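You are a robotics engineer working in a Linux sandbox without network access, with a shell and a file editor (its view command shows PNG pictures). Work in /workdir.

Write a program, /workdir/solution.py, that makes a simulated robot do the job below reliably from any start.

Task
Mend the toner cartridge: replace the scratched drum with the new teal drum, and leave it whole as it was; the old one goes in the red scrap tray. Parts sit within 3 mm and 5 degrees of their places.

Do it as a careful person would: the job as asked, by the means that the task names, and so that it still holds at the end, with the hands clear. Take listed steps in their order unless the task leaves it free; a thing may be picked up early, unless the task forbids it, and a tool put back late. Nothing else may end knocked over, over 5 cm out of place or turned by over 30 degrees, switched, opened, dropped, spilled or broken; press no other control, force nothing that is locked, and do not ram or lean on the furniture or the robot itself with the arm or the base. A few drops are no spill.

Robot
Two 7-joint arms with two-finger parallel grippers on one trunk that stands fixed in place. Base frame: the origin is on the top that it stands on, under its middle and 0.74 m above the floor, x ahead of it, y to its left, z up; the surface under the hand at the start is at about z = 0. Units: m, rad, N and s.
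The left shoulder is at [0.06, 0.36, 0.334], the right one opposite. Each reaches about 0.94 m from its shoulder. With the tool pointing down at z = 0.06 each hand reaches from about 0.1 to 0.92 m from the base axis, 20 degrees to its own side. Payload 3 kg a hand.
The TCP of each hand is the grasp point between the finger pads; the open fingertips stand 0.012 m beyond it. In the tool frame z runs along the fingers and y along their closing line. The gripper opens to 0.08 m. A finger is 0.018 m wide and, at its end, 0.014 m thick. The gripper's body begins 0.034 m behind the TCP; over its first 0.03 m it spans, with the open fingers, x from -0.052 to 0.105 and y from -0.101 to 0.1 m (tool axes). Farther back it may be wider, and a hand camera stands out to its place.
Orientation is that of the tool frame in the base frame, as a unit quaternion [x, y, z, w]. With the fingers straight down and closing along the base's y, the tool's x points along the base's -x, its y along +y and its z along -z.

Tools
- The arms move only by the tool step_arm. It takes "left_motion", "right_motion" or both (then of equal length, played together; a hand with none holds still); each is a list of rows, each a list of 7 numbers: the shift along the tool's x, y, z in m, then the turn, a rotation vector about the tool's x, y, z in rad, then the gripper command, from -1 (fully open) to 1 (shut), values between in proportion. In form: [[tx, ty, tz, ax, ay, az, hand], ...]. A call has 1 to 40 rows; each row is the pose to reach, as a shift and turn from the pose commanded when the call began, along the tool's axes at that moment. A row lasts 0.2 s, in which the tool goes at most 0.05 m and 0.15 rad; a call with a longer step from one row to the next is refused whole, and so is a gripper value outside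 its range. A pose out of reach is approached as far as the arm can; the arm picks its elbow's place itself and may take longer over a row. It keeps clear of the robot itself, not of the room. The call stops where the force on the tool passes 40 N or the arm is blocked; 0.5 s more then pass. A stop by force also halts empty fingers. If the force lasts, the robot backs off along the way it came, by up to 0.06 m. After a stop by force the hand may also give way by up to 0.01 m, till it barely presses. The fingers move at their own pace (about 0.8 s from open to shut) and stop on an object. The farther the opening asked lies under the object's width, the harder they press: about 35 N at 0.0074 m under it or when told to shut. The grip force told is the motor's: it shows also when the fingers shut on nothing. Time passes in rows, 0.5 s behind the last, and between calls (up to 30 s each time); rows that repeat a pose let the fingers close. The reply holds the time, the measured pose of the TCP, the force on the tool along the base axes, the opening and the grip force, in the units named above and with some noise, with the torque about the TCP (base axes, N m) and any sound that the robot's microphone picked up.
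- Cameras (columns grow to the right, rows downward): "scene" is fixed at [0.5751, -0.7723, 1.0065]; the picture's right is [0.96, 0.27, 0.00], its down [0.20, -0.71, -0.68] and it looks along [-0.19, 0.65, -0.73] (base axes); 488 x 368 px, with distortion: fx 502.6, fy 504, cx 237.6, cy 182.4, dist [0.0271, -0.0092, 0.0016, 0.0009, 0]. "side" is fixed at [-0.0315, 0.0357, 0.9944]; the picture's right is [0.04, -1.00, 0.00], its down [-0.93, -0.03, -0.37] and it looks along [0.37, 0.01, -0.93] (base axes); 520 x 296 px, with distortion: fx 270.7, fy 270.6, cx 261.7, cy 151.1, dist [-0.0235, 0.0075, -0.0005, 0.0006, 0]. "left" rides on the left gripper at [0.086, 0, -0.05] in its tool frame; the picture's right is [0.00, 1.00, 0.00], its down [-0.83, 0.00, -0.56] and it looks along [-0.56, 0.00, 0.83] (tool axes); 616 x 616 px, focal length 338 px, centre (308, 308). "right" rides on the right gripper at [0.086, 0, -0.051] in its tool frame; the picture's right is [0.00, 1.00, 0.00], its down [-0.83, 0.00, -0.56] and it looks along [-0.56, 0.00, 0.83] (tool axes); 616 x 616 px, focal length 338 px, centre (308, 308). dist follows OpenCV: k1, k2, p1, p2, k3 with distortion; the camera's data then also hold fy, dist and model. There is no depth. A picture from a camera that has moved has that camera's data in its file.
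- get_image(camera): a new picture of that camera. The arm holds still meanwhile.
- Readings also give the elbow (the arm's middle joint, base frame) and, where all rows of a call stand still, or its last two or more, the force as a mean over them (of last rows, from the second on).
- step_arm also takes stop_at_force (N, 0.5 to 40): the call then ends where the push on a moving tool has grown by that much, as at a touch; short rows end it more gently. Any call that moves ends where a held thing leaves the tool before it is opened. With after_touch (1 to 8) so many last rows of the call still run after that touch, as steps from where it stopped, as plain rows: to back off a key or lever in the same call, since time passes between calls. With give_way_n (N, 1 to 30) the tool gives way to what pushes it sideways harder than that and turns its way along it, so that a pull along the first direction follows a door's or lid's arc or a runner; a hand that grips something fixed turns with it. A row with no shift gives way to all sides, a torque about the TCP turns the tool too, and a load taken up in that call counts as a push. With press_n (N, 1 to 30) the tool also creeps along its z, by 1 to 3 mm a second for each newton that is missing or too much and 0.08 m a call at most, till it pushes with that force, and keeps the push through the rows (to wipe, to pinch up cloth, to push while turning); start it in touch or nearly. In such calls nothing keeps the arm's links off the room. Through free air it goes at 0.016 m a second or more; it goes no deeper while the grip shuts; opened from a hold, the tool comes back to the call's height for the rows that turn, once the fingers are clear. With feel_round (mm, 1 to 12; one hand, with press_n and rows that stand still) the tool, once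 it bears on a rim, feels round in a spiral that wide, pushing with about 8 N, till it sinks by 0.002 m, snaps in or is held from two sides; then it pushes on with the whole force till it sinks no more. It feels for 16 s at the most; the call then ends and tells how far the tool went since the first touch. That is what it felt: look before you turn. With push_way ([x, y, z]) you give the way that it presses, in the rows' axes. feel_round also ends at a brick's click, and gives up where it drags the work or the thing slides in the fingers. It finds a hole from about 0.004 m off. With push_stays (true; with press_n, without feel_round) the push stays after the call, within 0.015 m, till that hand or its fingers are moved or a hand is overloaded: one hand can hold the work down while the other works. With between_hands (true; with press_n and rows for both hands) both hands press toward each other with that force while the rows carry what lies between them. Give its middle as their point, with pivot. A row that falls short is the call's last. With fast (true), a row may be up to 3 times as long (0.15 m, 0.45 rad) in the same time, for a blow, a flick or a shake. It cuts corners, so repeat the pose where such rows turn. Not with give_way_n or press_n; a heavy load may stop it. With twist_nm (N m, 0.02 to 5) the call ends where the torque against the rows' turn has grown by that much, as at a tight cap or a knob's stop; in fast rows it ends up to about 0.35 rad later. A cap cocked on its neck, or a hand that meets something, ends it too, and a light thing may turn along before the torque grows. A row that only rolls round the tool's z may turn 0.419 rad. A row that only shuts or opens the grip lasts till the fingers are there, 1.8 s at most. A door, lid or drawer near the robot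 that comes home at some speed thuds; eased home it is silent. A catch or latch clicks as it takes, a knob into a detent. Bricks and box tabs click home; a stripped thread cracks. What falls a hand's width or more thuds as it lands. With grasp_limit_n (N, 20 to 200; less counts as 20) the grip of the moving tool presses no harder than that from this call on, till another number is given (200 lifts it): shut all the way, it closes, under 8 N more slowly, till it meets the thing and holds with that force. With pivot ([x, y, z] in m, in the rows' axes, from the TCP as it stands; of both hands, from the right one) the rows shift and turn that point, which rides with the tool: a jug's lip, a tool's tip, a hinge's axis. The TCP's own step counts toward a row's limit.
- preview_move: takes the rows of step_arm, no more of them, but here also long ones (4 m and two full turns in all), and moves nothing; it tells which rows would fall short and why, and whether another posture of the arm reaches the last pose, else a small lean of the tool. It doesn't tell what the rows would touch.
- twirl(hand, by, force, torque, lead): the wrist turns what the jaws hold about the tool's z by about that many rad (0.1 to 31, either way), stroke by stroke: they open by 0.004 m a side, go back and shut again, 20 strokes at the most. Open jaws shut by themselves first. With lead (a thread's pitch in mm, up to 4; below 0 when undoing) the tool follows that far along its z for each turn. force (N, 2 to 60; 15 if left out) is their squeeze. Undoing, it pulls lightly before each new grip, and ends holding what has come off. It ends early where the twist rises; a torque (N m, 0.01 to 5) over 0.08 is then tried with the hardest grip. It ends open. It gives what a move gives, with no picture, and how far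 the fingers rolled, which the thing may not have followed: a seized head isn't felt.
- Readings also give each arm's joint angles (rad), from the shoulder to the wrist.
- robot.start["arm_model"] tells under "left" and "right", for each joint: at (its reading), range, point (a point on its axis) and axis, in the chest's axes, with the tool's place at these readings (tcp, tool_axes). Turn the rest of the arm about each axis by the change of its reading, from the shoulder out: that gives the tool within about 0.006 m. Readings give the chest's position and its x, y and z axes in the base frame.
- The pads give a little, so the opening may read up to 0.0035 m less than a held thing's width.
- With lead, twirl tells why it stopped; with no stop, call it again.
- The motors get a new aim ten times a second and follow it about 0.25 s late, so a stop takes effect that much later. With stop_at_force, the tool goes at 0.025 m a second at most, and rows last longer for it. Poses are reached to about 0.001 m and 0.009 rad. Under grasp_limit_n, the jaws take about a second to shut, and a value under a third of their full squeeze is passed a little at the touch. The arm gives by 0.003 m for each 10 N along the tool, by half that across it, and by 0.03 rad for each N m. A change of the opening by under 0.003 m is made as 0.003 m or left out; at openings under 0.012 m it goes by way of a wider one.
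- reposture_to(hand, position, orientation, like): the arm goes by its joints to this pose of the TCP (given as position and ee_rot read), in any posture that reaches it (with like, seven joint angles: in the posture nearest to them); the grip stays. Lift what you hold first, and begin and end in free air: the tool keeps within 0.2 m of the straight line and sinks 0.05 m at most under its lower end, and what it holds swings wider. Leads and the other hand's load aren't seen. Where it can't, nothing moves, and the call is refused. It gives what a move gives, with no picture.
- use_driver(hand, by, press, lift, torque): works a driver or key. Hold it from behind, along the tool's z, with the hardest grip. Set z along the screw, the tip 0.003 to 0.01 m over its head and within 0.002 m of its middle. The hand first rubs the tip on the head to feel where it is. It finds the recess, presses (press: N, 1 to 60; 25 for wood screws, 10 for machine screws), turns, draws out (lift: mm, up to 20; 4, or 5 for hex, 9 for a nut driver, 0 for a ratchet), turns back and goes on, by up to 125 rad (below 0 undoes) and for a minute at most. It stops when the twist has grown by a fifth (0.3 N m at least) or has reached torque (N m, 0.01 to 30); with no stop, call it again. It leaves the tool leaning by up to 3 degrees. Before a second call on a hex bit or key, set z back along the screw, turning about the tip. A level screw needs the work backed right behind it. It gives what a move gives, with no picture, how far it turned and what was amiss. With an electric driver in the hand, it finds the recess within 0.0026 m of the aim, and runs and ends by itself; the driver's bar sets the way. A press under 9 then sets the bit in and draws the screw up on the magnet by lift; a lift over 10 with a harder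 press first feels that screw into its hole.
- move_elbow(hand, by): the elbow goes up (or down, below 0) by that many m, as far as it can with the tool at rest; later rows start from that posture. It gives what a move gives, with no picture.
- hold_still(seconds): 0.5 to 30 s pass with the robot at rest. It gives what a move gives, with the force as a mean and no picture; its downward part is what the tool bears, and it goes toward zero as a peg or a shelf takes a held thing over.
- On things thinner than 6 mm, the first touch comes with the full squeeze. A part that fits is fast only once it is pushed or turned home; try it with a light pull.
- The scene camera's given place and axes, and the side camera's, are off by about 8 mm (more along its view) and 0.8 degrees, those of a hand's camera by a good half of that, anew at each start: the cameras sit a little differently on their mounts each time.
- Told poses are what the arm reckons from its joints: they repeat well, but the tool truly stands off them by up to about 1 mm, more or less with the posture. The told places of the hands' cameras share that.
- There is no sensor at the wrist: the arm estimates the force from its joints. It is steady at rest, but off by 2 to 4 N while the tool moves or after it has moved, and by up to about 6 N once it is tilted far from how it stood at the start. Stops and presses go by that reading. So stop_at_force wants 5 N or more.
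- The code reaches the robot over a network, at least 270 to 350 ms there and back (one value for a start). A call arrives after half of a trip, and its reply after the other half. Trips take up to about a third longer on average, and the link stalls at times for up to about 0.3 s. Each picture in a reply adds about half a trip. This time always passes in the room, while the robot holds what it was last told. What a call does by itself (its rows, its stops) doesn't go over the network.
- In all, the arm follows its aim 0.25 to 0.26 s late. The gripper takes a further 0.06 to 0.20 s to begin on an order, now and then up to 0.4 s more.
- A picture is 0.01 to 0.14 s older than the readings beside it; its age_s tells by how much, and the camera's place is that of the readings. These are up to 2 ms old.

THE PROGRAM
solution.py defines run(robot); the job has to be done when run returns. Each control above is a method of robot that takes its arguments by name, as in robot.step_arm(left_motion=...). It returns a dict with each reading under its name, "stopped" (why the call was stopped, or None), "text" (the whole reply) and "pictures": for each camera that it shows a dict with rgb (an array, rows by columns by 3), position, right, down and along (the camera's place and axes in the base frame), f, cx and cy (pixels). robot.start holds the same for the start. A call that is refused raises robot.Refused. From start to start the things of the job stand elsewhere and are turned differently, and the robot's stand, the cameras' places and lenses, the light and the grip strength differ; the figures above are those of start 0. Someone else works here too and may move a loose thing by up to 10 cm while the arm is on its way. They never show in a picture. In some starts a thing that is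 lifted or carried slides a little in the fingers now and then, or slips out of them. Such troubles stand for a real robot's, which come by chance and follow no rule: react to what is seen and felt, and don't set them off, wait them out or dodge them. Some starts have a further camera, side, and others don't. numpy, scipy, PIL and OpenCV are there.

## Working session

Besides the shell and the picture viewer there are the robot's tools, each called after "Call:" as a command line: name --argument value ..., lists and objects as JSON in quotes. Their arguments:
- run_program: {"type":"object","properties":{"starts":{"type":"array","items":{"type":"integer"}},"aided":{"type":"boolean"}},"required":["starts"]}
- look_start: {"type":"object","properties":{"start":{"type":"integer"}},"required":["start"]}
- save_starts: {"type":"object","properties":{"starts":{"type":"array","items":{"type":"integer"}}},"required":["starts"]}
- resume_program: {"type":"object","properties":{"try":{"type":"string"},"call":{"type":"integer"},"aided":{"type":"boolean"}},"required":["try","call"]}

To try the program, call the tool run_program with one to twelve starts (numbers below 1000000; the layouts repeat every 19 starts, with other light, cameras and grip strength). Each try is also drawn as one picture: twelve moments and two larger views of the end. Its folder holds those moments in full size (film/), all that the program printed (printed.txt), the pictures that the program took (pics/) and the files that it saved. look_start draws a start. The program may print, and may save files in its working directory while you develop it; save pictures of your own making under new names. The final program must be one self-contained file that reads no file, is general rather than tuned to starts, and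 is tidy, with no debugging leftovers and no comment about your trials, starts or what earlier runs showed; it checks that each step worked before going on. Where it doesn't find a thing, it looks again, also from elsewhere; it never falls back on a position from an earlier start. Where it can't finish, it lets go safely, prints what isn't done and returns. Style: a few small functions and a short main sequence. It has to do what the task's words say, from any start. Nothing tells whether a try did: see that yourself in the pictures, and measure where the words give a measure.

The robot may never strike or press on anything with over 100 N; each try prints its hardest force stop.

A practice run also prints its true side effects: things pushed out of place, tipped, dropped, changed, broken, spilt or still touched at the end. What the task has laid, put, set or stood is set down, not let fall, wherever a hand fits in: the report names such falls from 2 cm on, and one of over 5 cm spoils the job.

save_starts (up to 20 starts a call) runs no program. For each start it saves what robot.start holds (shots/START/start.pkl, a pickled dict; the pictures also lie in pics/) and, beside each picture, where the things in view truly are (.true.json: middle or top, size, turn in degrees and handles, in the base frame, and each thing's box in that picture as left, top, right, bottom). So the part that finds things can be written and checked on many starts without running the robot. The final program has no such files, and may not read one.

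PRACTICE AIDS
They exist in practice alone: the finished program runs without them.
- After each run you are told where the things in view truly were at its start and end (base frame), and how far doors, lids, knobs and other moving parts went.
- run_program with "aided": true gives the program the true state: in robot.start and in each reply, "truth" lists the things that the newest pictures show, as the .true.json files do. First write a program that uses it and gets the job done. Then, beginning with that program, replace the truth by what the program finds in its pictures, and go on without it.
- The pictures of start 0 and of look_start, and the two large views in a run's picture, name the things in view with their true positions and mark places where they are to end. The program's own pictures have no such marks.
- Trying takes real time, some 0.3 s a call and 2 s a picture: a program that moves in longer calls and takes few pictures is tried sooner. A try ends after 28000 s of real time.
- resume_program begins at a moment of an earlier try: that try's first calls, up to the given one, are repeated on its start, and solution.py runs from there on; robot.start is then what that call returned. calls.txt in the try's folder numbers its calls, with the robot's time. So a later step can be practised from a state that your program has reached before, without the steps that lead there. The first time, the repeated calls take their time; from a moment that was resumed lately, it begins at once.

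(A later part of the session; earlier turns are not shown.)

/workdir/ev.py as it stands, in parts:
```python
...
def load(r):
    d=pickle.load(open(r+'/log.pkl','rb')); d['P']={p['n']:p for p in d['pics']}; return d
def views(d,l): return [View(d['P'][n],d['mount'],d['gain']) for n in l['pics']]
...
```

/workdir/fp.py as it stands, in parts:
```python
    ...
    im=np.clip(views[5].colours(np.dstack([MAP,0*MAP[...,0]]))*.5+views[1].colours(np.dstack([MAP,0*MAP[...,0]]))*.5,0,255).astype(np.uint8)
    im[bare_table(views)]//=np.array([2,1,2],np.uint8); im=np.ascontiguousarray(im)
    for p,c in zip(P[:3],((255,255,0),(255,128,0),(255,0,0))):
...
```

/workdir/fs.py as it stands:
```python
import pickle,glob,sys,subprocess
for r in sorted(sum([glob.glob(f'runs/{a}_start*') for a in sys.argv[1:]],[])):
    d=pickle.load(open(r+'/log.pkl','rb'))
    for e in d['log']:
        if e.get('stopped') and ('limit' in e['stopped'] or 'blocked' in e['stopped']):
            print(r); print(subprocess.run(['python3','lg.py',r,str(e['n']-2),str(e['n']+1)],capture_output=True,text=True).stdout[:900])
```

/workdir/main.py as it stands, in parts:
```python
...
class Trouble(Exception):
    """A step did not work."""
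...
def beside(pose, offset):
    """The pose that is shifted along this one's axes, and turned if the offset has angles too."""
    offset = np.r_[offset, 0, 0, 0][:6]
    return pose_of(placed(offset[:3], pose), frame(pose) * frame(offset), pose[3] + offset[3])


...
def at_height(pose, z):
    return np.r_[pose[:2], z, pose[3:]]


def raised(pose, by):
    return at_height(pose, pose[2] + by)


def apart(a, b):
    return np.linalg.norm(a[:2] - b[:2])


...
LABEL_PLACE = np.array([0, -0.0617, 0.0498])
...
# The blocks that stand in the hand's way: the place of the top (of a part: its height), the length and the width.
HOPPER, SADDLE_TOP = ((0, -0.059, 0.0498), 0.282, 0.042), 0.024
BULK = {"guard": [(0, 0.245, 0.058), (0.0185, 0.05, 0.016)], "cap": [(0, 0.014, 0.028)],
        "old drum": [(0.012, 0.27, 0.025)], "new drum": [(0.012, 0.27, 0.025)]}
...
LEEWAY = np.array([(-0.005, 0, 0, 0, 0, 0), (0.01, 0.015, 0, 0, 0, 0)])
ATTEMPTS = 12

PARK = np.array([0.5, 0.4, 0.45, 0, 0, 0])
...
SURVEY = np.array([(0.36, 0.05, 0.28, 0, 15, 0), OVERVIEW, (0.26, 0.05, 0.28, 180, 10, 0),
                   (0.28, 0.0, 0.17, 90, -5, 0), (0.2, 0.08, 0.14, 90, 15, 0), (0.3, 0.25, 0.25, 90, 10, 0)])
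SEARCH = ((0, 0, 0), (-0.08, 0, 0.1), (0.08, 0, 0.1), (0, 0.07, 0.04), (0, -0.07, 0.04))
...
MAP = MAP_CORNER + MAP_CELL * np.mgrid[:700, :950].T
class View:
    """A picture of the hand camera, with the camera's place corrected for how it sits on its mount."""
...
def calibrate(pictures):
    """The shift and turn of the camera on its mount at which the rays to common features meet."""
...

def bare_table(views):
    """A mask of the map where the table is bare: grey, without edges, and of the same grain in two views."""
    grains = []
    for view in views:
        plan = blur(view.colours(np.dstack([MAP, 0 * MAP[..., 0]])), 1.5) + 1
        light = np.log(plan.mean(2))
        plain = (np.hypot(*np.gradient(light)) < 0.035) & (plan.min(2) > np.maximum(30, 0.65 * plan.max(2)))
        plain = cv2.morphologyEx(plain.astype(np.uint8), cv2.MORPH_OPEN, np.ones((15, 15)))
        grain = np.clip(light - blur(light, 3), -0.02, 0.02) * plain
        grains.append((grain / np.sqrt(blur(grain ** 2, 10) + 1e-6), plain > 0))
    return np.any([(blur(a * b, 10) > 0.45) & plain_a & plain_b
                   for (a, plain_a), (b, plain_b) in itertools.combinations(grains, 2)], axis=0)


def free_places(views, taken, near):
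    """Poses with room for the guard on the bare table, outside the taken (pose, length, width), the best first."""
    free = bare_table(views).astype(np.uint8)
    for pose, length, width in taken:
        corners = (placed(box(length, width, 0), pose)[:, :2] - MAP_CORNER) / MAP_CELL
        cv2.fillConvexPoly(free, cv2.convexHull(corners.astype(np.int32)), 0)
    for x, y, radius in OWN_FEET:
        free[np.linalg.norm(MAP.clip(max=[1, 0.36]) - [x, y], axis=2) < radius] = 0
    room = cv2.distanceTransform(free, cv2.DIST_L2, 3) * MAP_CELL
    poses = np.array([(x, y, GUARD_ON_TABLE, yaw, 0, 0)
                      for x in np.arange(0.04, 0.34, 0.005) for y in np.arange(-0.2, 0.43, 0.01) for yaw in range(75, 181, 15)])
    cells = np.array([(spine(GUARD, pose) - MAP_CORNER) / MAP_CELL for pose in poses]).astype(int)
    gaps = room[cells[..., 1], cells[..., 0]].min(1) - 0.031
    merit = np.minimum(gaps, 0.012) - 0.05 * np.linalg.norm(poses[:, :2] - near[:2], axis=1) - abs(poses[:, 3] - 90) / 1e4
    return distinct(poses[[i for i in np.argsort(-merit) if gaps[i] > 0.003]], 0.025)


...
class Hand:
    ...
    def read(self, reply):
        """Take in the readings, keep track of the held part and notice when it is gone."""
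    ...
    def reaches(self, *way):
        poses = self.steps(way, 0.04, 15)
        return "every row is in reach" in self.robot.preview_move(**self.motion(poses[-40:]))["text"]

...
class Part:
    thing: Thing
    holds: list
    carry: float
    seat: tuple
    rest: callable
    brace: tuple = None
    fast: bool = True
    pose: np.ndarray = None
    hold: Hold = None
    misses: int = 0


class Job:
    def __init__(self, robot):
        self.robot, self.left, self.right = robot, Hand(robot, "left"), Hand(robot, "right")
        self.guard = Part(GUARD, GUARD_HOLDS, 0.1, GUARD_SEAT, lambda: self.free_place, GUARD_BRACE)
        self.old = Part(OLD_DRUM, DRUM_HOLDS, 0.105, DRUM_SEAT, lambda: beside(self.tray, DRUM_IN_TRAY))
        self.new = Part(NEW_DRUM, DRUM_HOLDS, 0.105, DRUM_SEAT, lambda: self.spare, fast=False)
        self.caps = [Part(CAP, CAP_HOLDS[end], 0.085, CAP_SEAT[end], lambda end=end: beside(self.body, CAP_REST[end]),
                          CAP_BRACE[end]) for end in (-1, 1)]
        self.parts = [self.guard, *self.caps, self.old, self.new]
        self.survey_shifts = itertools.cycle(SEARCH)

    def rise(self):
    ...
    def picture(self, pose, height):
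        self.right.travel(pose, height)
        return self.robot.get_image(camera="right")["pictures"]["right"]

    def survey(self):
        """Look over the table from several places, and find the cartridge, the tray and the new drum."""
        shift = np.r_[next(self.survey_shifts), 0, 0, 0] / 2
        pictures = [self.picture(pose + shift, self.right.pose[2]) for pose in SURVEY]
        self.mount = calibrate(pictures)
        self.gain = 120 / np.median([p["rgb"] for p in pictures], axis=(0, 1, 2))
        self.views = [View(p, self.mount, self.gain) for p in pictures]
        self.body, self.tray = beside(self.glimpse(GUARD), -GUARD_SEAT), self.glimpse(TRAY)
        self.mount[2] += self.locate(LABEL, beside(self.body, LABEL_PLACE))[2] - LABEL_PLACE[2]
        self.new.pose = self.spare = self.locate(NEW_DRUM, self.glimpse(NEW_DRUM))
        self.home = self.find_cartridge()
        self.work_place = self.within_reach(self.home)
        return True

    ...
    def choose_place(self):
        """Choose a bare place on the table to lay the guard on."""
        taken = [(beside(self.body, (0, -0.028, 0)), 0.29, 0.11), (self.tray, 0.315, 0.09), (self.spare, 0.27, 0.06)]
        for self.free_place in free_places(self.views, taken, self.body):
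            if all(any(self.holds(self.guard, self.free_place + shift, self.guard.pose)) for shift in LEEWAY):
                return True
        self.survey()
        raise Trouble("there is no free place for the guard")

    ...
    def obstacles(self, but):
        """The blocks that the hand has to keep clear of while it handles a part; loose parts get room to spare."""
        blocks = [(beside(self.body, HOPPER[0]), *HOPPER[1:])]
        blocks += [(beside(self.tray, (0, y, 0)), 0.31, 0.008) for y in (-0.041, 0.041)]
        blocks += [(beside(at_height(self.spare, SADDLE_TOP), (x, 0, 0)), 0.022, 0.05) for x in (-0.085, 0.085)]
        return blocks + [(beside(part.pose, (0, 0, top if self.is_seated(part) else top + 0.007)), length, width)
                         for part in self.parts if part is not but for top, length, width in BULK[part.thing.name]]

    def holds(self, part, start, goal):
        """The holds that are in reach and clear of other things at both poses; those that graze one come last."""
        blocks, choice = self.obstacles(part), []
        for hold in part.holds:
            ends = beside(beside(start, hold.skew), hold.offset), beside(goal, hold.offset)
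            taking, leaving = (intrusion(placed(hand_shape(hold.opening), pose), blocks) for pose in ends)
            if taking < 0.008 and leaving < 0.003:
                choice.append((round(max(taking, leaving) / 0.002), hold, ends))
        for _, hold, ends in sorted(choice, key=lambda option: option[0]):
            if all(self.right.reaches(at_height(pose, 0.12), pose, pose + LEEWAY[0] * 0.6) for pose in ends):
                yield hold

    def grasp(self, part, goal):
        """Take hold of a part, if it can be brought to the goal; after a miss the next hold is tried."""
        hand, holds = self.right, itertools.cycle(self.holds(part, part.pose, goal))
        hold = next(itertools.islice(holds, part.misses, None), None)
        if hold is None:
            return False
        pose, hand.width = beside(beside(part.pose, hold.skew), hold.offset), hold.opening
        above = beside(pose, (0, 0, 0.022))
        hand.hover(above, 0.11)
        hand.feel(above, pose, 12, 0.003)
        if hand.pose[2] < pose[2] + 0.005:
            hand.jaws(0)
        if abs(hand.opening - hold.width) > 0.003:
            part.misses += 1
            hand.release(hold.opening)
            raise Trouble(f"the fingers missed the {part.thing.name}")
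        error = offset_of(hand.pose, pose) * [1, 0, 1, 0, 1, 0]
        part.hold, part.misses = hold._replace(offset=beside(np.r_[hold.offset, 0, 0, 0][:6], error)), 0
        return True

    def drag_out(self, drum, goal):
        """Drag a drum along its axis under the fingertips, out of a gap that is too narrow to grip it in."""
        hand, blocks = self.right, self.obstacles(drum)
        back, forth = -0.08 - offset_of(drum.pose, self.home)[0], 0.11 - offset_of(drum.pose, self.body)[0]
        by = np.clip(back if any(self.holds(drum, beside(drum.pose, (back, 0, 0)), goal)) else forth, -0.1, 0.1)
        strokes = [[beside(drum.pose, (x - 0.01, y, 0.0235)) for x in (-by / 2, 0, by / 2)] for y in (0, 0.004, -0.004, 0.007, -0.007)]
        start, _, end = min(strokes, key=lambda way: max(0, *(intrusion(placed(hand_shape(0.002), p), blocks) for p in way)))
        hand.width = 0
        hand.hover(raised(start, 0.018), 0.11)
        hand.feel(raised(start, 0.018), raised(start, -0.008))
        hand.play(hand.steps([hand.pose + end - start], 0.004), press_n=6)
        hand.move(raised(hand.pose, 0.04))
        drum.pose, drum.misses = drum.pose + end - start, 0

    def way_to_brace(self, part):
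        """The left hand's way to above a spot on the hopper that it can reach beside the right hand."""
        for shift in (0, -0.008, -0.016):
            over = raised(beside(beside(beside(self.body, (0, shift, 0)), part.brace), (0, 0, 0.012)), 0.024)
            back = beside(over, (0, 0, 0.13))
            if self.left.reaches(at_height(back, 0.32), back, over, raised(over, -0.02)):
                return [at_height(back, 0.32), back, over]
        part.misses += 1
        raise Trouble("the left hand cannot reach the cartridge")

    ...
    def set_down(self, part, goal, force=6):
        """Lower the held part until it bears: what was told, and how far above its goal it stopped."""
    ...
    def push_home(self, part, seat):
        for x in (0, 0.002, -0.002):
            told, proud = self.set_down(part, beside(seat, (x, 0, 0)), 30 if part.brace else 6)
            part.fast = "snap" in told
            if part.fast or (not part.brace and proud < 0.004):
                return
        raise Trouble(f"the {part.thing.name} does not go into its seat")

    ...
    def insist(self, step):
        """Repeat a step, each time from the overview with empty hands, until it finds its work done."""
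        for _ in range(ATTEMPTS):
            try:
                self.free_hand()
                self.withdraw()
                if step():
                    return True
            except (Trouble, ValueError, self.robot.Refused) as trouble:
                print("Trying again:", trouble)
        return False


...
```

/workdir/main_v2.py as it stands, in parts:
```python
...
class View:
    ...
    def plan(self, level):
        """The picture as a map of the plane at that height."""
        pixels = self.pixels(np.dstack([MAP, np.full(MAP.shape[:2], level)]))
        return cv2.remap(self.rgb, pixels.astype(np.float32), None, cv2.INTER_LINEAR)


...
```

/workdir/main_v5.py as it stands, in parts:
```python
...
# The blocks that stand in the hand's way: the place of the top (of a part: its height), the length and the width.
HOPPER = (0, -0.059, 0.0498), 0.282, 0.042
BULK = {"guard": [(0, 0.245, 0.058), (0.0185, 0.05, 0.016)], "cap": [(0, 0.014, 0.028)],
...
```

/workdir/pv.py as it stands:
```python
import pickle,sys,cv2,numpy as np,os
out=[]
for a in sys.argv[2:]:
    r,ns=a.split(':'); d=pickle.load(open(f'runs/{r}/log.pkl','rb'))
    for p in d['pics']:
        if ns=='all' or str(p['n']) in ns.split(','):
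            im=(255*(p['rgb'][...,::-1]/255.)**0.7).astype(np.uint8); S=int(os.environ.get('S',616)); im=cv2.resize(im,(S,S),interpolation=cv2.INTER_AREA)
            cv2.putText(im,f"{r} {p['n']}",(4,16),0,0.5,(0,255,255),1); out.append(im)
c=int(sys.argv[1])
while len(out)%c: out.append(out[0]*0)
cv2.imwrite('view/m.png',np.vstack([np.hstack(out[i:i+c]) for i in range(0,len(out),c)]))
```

```bash
cd /workdir; python3 fs.py 042 | cut -c1-260; python3 lg.py runs/042_start6 296 331 | grep -v reaches | cut -c1-220
```

```text
runs/042_start210
339 516s bring>push_ho>set_dow>hover>travel>move R [ 103.8 -108.4   85.1] e[-0.  -0.1  0.3] o25.1 F[ 0  1 -2]  C[ 106. -104.   75.] -90/3
340 517s bring>push_ho>set_dow>hover>move R [ 103.4 -108.3   74.9] e[-0.4  0.   0.1] o25.1 F[-1  2 -1]  C[ 106. -104.   65.] -90/3
341 521s bring>push_ho>set_dow>feel R [ 104.8 -108.1   60.1] e[ 1.   0.2 19.3] o25.1 F[0 0 2] STOP in row 13  C[102. 161.  46.] -90/0 C[ 107. -104.   50.] -90/2
342 522s bring>push_ho>set_dow>hover>travel>move R [ 103.6 -113.2   86.5] e[-0.2 -0.9  1.7] o25.1 F[-1  1 -1]  C[ 106. -109.   77.] -90/2

runs/042_start6
275 444s bring>push_ho>set_dow>hover>travel>move R [  93.7 -102.8   85.1] e[ 0.5 -0.4 -0.1] o25.0 F[-1 -2 -3]  C[  94. -101.   74.] -91/0
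276 445s bring>push_ho>set_dow>hover>move R [  92.8 -101.9   75.5] e[-0.4  0.5  0.3] o25.0 F[ 0  1 -2]  C[  93. -100.   65.] -91/0
277 449s bring>push_ho>set_dow>feel R [  93.5 -102.7   57. ] e[ 0.3 -0.3 15.8] o25.0 F[-3  0 -2] heard: snap STOP in row 14  C[  94. -100.   46.] -91/0 B[124.  32.  25.] -91/0
278 451s bring>release>jaws R [  93.5 -102.7   57. ] e[0. 0. 0.] o32.0 F[-2  0 -2]  N[96. 32. 34.] -91/15

runs/042_start6
302 492s bring>push_ho>set_dow>hover>travel>move R [103.3  33.3  96.6] e[-0.3  0.6  0.6] o47.4 F[ 0  1 -3]  G[103.  33.  84.] -91/0
303 493s bring>push_ho>set_dow>hover>move R [104.1  32.6  86.4] e[ 0.5 -0.1  0.4] o47.4 F[-1  2 -3]  G[104.  32.  74.] -91/0
304 498s bring>push_ho>set_dow>feel R [102.9  32.4  69.2] e[-0.7 -0.3 17.2] o47.4 F[-4  1 -6] heard: snap STOP in row 17  N[95. 32. 34.] -91/15 C[ 96. 165.  46.] -91/0 C[  92. -101.   46.] -91/0 G[103.  32.  57.] -91/0 B[123.  32.  25.] -91/0
305 499s bring>release>jaws R [103.   32.4  69.2] e[0.1 0.  0. ] o60.5 F[-2 -2 -3] 

297 480s bring>grasp>hover>travel>move R [234.7 330.8  59.4] e[-0.4  0.7  0. ] o59.8 F[-2 -1 -2] 
298 482s bring>grasp>hover>move R [234.7 330.1  48.9] e[-0.4  0.  -0.5] o59.8 F[-1  0  0] 
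299 484s bring>grasp>feel R [235.6 330.1  27.5] e[0.5 0.  0.1] o59.8 F[-2  1 -2] 
300 486s bring>grasp>jaws R [235.5 330.1  27.4] e[-0.1  0.  -0.1] o47.4 F[-2  1 -2] 
301 488s bring>lift>move R [234.9 329.8  52.1] e[-0.6 -0.3 -0.3] o47.4 F[-1  0 -6]  G[236. 330.  39.] -90/0
302 492s bring>push_ho>set_dow>hover>travel>move R [103.3  33.3  96.6] e[-0.3  0.6  0.6] o47.4 F[ 0  1 -3]  G[103.  33.  84.] -91/0
303 493s bring>push_ho>set_dow>hover>move R [104.1  32.6  86.4] e[ 0.5 -0.1  0.4] o47.4 F[-1  2 -3]  G[104.  32.  74.] -91/0
304 498s bring>push_ho>set_dow>feel R [102.9  32.4  69.2] e[-0.7 -0.3 17.2] o47.4 F[-4  1 -6] heard: snap STOP in row 17  N[95. 32. 34.] -91/15 C[ 96. 165.  46.] -91/0 C[  92. -101.   46.] -91/0 G[103.  32.  57.] -91/0 B
305 499s bring>release>jaws R [103.   32.4  69.2] e[0.1 0.  0. ] o60.5 F[-2 -2 -3] 
306 501s bring>release>move R [103.2  32.2 109.2] e[0.3 0.  0. ] o60.5 F[ 0  1 -3] 
307 507s withdra>travel>move R [279.6  80.5 300.4] e[-0.4  0.5  0.4] o60.5 F[-2  2 -3] 
308 510s withdra>repostu R [280.5  79.7 300. ]  o60.5 F[-2  3 -2] 
317 519s slide>grasp>hover>travel>move R [101.2  37.1  98.4] e[-0.8  0.8 -0.3] o35.5 F[ 0  0 -2] 
318 521s slide>grasp>hover>move R [102.4  36.9  89.1] e[0.4 0.6 0.4] o35.5 F[-2  0  1] 
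319 523s slide>grasp>feel R [101.9  32.3  68.4] e[-0.  -0.2  1.4] o35.5 F[-4  0  4] 
320 525s slide>grasp>jaws R [102.1  32.4  68.6] e[0.2 0.1 0.2] o13.4 F[0 0 2]  N[94. 32. 34.] -91/15 C[ 95. 165.  46.] -91/0 B[122.  32.  25.] -91/0
321 529s slide>move R [105.6  90.2  68.6] e[-0.  0. -0.] o13.4 F[ 1 -4  5]  N[97. 90. 34.] -90/15 C[ 96. 223.  46.] -90/0 C[ 98. -43.  46.] -90/0 G[106.  90.  57.] -90/0 B[125.  90.  25.] -90/0
322 531s slide>release>jaws R [105.6  90.3  68.6] e[0.  0.1 0. ] o35.5 F[ 0 -2 -4]  N[98. 90. 34.] -90/15 C[ 97. 223.  46.] -90/0 B[126.  90.  25.] -90/0
323 533s slide>release>move R [105.4  95.9 106.2] e[-0.3 -1.2 -1.8] o35.5 F[-1  2 -4] 
324 535s withdra>travel>move R [280.6  81.5 299.8] e[ 0.6  1.5 -0.2] o35.5 F[-3  0 -2] 
325 536s withdra>repostu R [280.6  80.2 299.4]  o35.5 F[-2  2 -4] 
330 544s withdra>travel>move R [280.   79.1 299.9] e[ 0.  -0.9 -0.1] o80.0 F[-4  2 -3] 
331 545s withdra>repostu R [279.7  79.1 299.7]  o80.0 F[-4  2 -3] 
```

```bash
cd /workdir; python3 - <<'E'
import json,glob
for s in sorted(int(p.split('/')[1]) for p in glob.glob('shots/*')):
    T={}
    for f in glob.glob(f'shots/{s}/pics/*.true.json'):
        for t in json.load(open(f))['things']: T[t['name']]=t
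    n=T.get('new teal drum'); 
    if n and (n['centre'][2]<0.02 or s%19==13): print(s,s%19,n['centre'],n['yaw'],T.get('drum cradle',{}).get('centre'))
E
python3 pv.py 3 042_start203:7,9,11; python3 lg.py runs/042_start203 | grep -v reaches | grep -v withdra | awk '$1>40 && $1<70 || $1>160 && $1<185' | cut -c1-200
```

```text
13 13 [0.117, 0.003, 0.013] -96.0 [0.338, 0.04, 0.012]
32 13 [0.117, 0.003, 0.013] -95.0 None
51 13 [0.117, 0.003, 0.013] -96.0 [0.338, 0.04, 0.012]
70 13 [0.117, 0.003, 0.013] -95.0 [0.338, 0.04, 0.012]
108 13 [0.117, 0.003, 0.013] -95.0 [0.338, 0.04, 0.012]
51 82s bring>grasp>hover>travel>move R [204.7  39.5  99.7] e[-1.3 -0.4  0.7] o34.7 F[-1  0  2] 
52 83s bring>grasp>hover>move R [206.3  40.6  88.7] e[ 0.3  0.7 -0.3] o34.7 F[-1  1  2] 
53 85s bring>grasp>feel R [206.1  39.9  67.5] e[0.1 0.  0.5] o34.7 F[0 0 3] 
54 88s bring>grasp>jaws R [206.2  39.8  67.5] e[ 0.1 -0.1  0. ] o13.4 F[0 1 2]  B[226.  40.  25.] -90/0
56 92s bring>pull_of>move L [260.9 152.4  82.2] e[-0.5  0.6 -0.6] o0.0 F[1 1 3] 
57 95s bring>pull_of>feel L [262.1 151.5  67.3] e[ 0.6 -0.4 11.4] o0.0 F[0 0 4] STOP in row 12 
58 98s bring>pull_of L [262.2 151.5  67. ] e[ 0.1  0.  -0.3] o0.0 F[-5  1 24] 
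59 100s bring>pull_of>feel R [206.3  39.9  81. ] e[ 0.1  0.2 -0.4] o13.4 F[-1  0 -1] heard: pop  G[207.  40.  70.] -90/0
60 105s bring>pull_of>move L [497.9 398.3 447.3] e[-2.6 -1.6 -2.5] o0.0 F[-2 -2  0] 
61 108s bring>set_dow>hover>travel>move R [319.5 310.1  53.6] e[-0.5  0.2  0.1] o13.4 F[-1  0  1]  G[320. 310.  43.] -90/0
62 110s bring>set_dow>hover>move R [319.9 309.9  44. ] e[-0.1 -0.   0.5] o13.4 F[0 0 0]  G[320. 310.  33.] -90/0
63 114s bring>set_dow>feel R [320.6 310.8  25.2] e[0.6 0.9 6.1] o13.4 F[-1 -1  4] STOP in row 16  G[321. 311.  15.] -90/0
64 116s bring>release>jaws R [320.1 310.4  25.1] e[-0.5 -0.4 -0.1] o35.5 F[-1  0  1]  G[320. 310.  15.] -90/0
65 117s bring>release>move R [319.5 309.7  65.1] e[-0.7 -0.4  0. ] o35.5 F[0 1 0] 
177 312s bring>grasp>hover>travel>move R [119.9  51.6  50.6] e[-1.6 -1.1  0.4] o31.1 F[-2  0  3] 
178 313s bring>grasp>hover>move R [122.   53.2  39.8] e[ 0.5  0.5 -0.4] o31.1 F[-1  0  1] 
179 316s bring>grasp>feel R [121.7  52.5  17.9] e[ 0.2 -0.2 -0.3] o31.1 F[-1 -1  2] 
180 318s bring>grasp>jaws R [121.7  52.5  17.9] e[0. 0. 0.] o22.8 F[-1 -1  2] 
181 320s bring>lift>move R [121.7  52.7  42.8] e[-0.   0.2 -0.1] o22.8 F[-1  0 -1]  N[117.   3.  38.] -96/1
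182 322s bring>push_ho>set_dow>hover>travel>move R [196.1  89.9  67.6] e[0.3 0.5 0.4] o22.8 F[-2 -1  1]  N[197.  40.  63.] -90/1
183 323s bring>push_ho>set_dow>hover>move R [195.7  89.2  56.7] e[-0.1 -0.2 -0.5] o22.8 F[-2  0  1]  N[196.  39.  52.] -90/1
184 327s bring>push_ho>set_dow>feel R [195.9  90.   39.2] e[0.1 0.6 6.4] o22.8 F[-1  0  3] STOP in row 16  N[196.  40.  34.] -90/1
```

View /workdir/view/m.png

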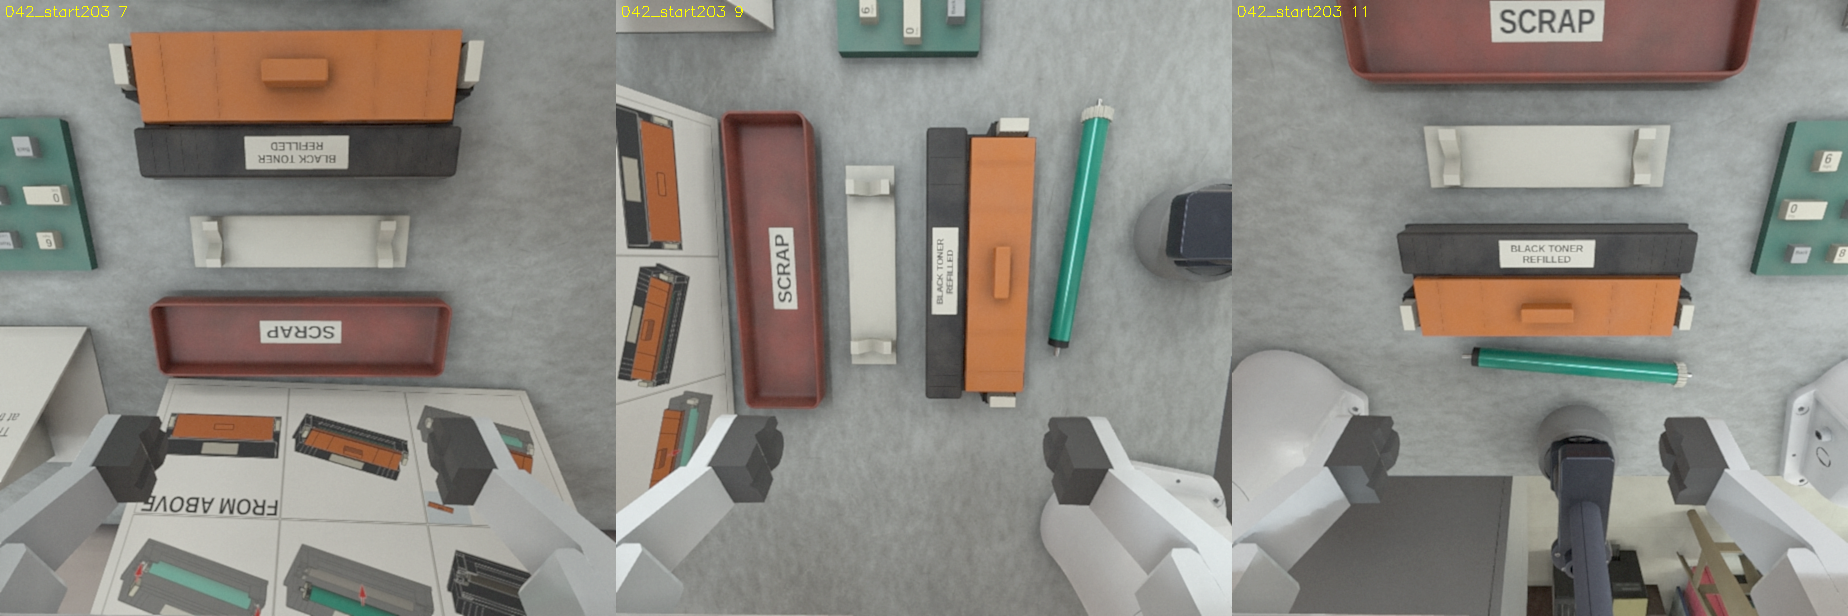

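```bash
cd /workdir; cat > bt.py <<'E'
import sys,pickle,glob
exec(open('main.py').read())
np.set_printoptions(precision=3,suppress=True)
for r in sorted(sum([glob.glob(f'runs/{a}') for a in sys.argv[1:]],[])):
    d=pickle.load(open(f'{r}/log.pkl','rb')); P=d['pics'][:6]
    m0=calibrate(P); gain=120/np.median([p['rgb'] for p in P],axis=(0,1,2))
    lab=[l for l in d['looks'] if l['thing']=='cartridge'][0]; m1=m0.copy(); m1[2]+=lab['pose'][2]-LABEL_PLACE[2]
    zone=(MAP[...,0]>.21)&(MAP[...,0]<.34)&(MAP[...,1]>.3)&(MAP[...,1]<.5)
    out=[bare_table([View(p,m,gain) for p in P])[zone].mean() for m in (m0,m1)]
    for dz in (-.002,.002):
        V=[View(p,m1,gain) for p in P]
        for v in V: v.origin[2]+=dz
        out.append(bare_table(V)[zone].mean())
    print(r,m0*1e3,round((m1-m0)[2]*1e3,1),np.array(out),flush=True)
E
OMP_NUM_THREADS=1 python3 bt.py '042_*'
```

```text
runs/042_start201 [-1.429  0.893 -7.156  2.237  2.756  5.565] -0.7 [1.   1.   0.92 0.95]
runs/042_start202 [  2.038  -3.711   1.261 -10.097  -1.758  -0.001] -0.3 [0.999 1.    0.961 1.   ]
runs/042_start203 [ 4.093 -0.01  -0.435  7.683 -9.063 -2.901] -1.4 [1.    1.    1.    0.994]
runs/042_start204 [ 6.219 -4.379 -1.715 -0.577  2.586  5.279] -0.2 [0.989 0.985 0.99  0.936]
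runs/042_start205 [ 3.183  0.498 -8.005 -3.961 -6.164 -3.712] 0.2 [1.    1.    0.888 0.98 ]
runs/042_start206 [-3.4   -1.304  4.399 -3.604 -5.394 -4.902] 0.1 [1.    1.    1.    0.973]
runs/042_start207 [  1.949  -1.315   0.431  -3.721 -15.792   5.612] 2.3 [0.939 0.903 0.889 0.952]
runs/042_start208 [-1.693 -3.235  1.761 -4.396 -4.436  0.138] -1.1 [1.    1.    0.969 1.   ]
runs/042_start209 [ 4.939  1.875 -2.855 -4.321 -5.288  9.017] -0.1 [0.862 0.865 0.729 0.841]
runs/042_start210 [-2.361 -6.069  0.833 -2.332  1.971 11.613] -2.5 [0.934 0.745 0.879 0.557]
runs/042_start211 [-6.3    2.919 -0.445  5.552  3.223  5.971] -0.6 [1.    1.    0.955 1.   ]
runs/042_start6 [ 2.301  1.496  6.508  3.985 -9.903 -0.994] 0.1 [0.999 0.999 0.945 1.   ]
```

```bash
cd /workdir; python3 - <<'E'
s=open('main.py').read()
def rep(a,b,n=1):
    global s
    assert s.count(a)==n,(a,s.count(a)); s=s.replace(a,b)
rep('''def bare_table(views):
    """A mask of the map where the table is bare: grey, without edges, and of the same grain in two views."""''','''def bare_table(views, level):
    """A mask of the map where the table is bare: grey, without edges, and of the same grain in two views."""''')
rep("np.dstack([MAP, 0 * MAP[..., 0]])","np.dstack([MAP, np.full(MAP.shape[:2], level)])")
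rep("free = bare_table(views).astype(np.uint8)","free = np.any([bare_table(views, level) for level in (-0.002, 0, 0.002)], axis=0).astype(np.uint8)")
rep("HOPPER, SADDLE_TOP = ((0, -0.059, 0.0498), 0.282, 0.042), 0.024","HOPPER = (0, -0.059, 0.0498), 0.282, 0.042")
rep("blocks += [(beside(at_height(self.spare, SADDLE_TOP), (x, 0, 0)), 0.022, 0.05) for x in (-0.085, 0.085)]",
    "blocks += [(beside(self.spare, (x, 0, -0.002)), 0.022, 0.05) for x in CRADLE_SADDLES]")
rep("""BULK = {""","""CRADLE_SADDLES = (-0.085, 0.085)
BULK = {""")
rep('''    def survey(self):
        """Look over the table from several places, and find the cartridge, the tray and the new drum."""
        shift = np.r_[next(self.survey_shifts), 0, 0, 0] / 2
        pictures = [self.picture(pose + shift, self.right.pose[2]) for pose in SURVEY]
''','''    def look_around(self):
        """Pictures of the whole table, each time from other places."""
        shift = np.r_[next(self.survey_shifts), 0, 0, 0] / 2
        return [self.picture(pose + shift, self.right.pose[2]) for pose in SURVEY]

    def survey(self):
        """Calibrate the hand camera, and find the cartridge, the tray and the new drum."""
        pictures = self.look_around()
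''')
rep('''        self.survey()
        raise Trouble("there is no free''','''        self.views = self.views[-len(SURVEY):] + [View(p, self.mount, self.gain) for p in self.look_around()]
        raise Trouble("there is no free''')
rep("    hold: Hold = None\n    misses: int = 0\n","    hold: Hold = None\n")
rep('''        self.survey_shifts = itertools.cycle(SEARCH)
''','''        self.survey_shifts, self.tried = itertools.cycle(SEARCH), []
''')
rep('''        """Take hold of a part, if it can be brought to the goal; after a miss the next hold is tried."""
        hand, holds = self.right, itertools.cycle(self.holds(part, part.pose, goal))
        hold = next(itertools.islice(holds, part.misses, None), None)
        if hold is None:
            return False
''','''        """Take hold of a part, if it can be brought to the goal; each new try at one place takes the next hold."""
        hand, holds = self.right, itertools.cycle(self.holds(part, part.pose, goal))
        hold = next(itertools.islice(holds, sum(apart(part.pose, place) < 0.008 for place in self.tried), None), None)
        if hold is None:
            return False
        self.tried.append(part.pose)
''')
rep("            part.misses += 1\n            hand.release","            hand.release")
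rep("part.hold, part.misses = hold._replace(offset=beside(np.r_[hold.offset, 0, 0, 0][:6], error)), 0","part.hold = hold._replace(offset=beside(np.r_[hold.offset, 0, 0, 0][:6], error))")
rep("drum.pose, drum.misses = drum.pose + end - start, 0","drum.pose = drum.pose + end - start")
rep("        part.misses += 1\n        raise Trouble(\"the left","        raise Trouble(\"the left")
rep('''        for _ in range(ATTEMPTS):
''','''        self.tried.clear()
        for _ in range(ATTEMPTS):
''')
rep('''        for _, hold, ends in sorted(choice, key=lambda option: option[0]):
            if all(self.right.reaches(at_height(pose, 0.12), pose, pose + LEEWAY[0] * 0.6) for pose in ends):
                yield hold
''','''        for _, hold, ends in sorted(choice, key=lambda option: option[0]):
            if all(self.right.reaches(at_height(pose, 0.12), pose, raised(pose + LEEWAY[0] * 0.6, -give))
                   for pose, give in zip(ends, (0, ARM_GIVE if part.brace else 0))):
                yield hold
''')
rep('''        for x in (0, 0.002, -0.002):
            told, proud = self.set_down(part, beside(seat, (x, 0, 0)), 30 if part.brace else 6)
''','''        """Put the held part into its seat, till it snaps in or lies low; if it does not, try close by."""
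        for x, y in sorted(itertools.product((0, 0.002, -0.002), (0, 0.0025, -0.0025)), key=np.linalg.norm):
            told, proud = self.set_down(part, beside(seat, (x, y, 0)), 30 if part.brace else 6)
''')
rep("ATTEMPTS = 12\n","ARM_GIVE = 0.01\nATTEMPTS = 12\n")
open('main.py','w').write(s)
E
grep -n misses main.py; sed -i 's/bare_table(views)\]/bare_table(views,0)]/' fp.py; python3 tg.py | cut -c1-100; (cat main.py dev.py; echo "_FALLBACK=False") > solution.py; python3 -c "import solution"
```

```text
205:    def misses(mount):
215:        mount = least_squares(misses, mount, loss="cauchy", f_scale=scale, x_scale=0.01).x
287:        def misses(trial):
291:        pose = least_squares(misses, pose, bounds=(pose - play, pose + play), loss="cauchy", f_scale=reach / 5, x_scale=play).x
293:    fits, side = clear & (abs(misses(pose)) < 1.3), np.trunc(points[:, 0] / thing.shape[:, 0].max() * 1.001)
guard off 16 [((0, 0, 0.015, 0, 0, 0), (0, 0, 0)), ((0, 0, 0.015, 0, -10, 0), (0, 0, 0)), ((0, 0, 0.
cap off 5 [((-0.003, 0, 0.002, 0, 6, 0), (0, 0, 0)), ((-0.003, 0, 0.002, 0, 12, 0), (0, 0, 0)), ((-0
cap off 5 [((0.003, 0, 0.002, 0, 0, 0), (0, 0, 0)), ((0.003, 0, 0.002, 0, -6, 0), (0, 0, 0)), ((0.00
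old drum off 40 [((0, 0, 0.0055), (0, 0, 0, 0, 0, 0)), ((0.025, 0, 0.0055), (0, 0, 0, 0, 0, 0)), ((-
new -0.025 12 [((0.025, 0, 0.0055), (0, 0, 0, 0, 0, 0)), ((0.025, 0, 0.0055), (0, 0.003, 0, 0, 0, 0)
new 0.0 12 [((0, 0, 0.0055), (0, 0, 0, 0, 0, 0)), ((0.025, 0, 0.0055), (0, 0, 0, 0, 0, 0)), ((0, 0, 
new 0.1 15 [((-0.025, 0, 0.0055), (0, 0, 0, 0, 0, 0)), ((-0.05, 0, 0.0055), (0, 0, 0, 0, 0, 0)), ((-
new 0.116 17 [((-0.05, 0, 0.0055), (0, 0, 0, 0, 0, 0)), ((-0.05, 0, 0.0055), (0, 0.003, 0, 0, 0, 0))
new in cavity 10 [((-0.025, 0, 0.0055), (0, 0, 0, 0, 0, -30)), ((-0.05, 0, 0.0055), (0, 0, 0, 0, 0, 
new behind 0 []
new drum on 0 []
cap on 5 [((0.003, 0, 0.002, 0, 0, 0), (0, 0, 0)), ((0.003, 0, 0.002, 0, -6, 0), (0, 0, 0)), ((0.003
cap on 5 [((-0.003, 0, 0.002, 0, 6, 0), (0, 0, 0)), ((-0.003, 0, 0.002, 0, 12, 0), (0, 0, 0)), ((-0.
guard on 9 [((0, 0, 0.015, 0, 0, 0), (0, 0, 0)), ((0, 0, 0.015, 0, -10, 0), (0, 0, 0)), ((0, 0, 0.01
fetch 16 [((0, 0, 0.015, 0, 0, 0), (0, 0, 0)), ((0, 0, 0.015, 0, -10, 0), (0, 0, 0)), ((0, 0, 0.015,
```

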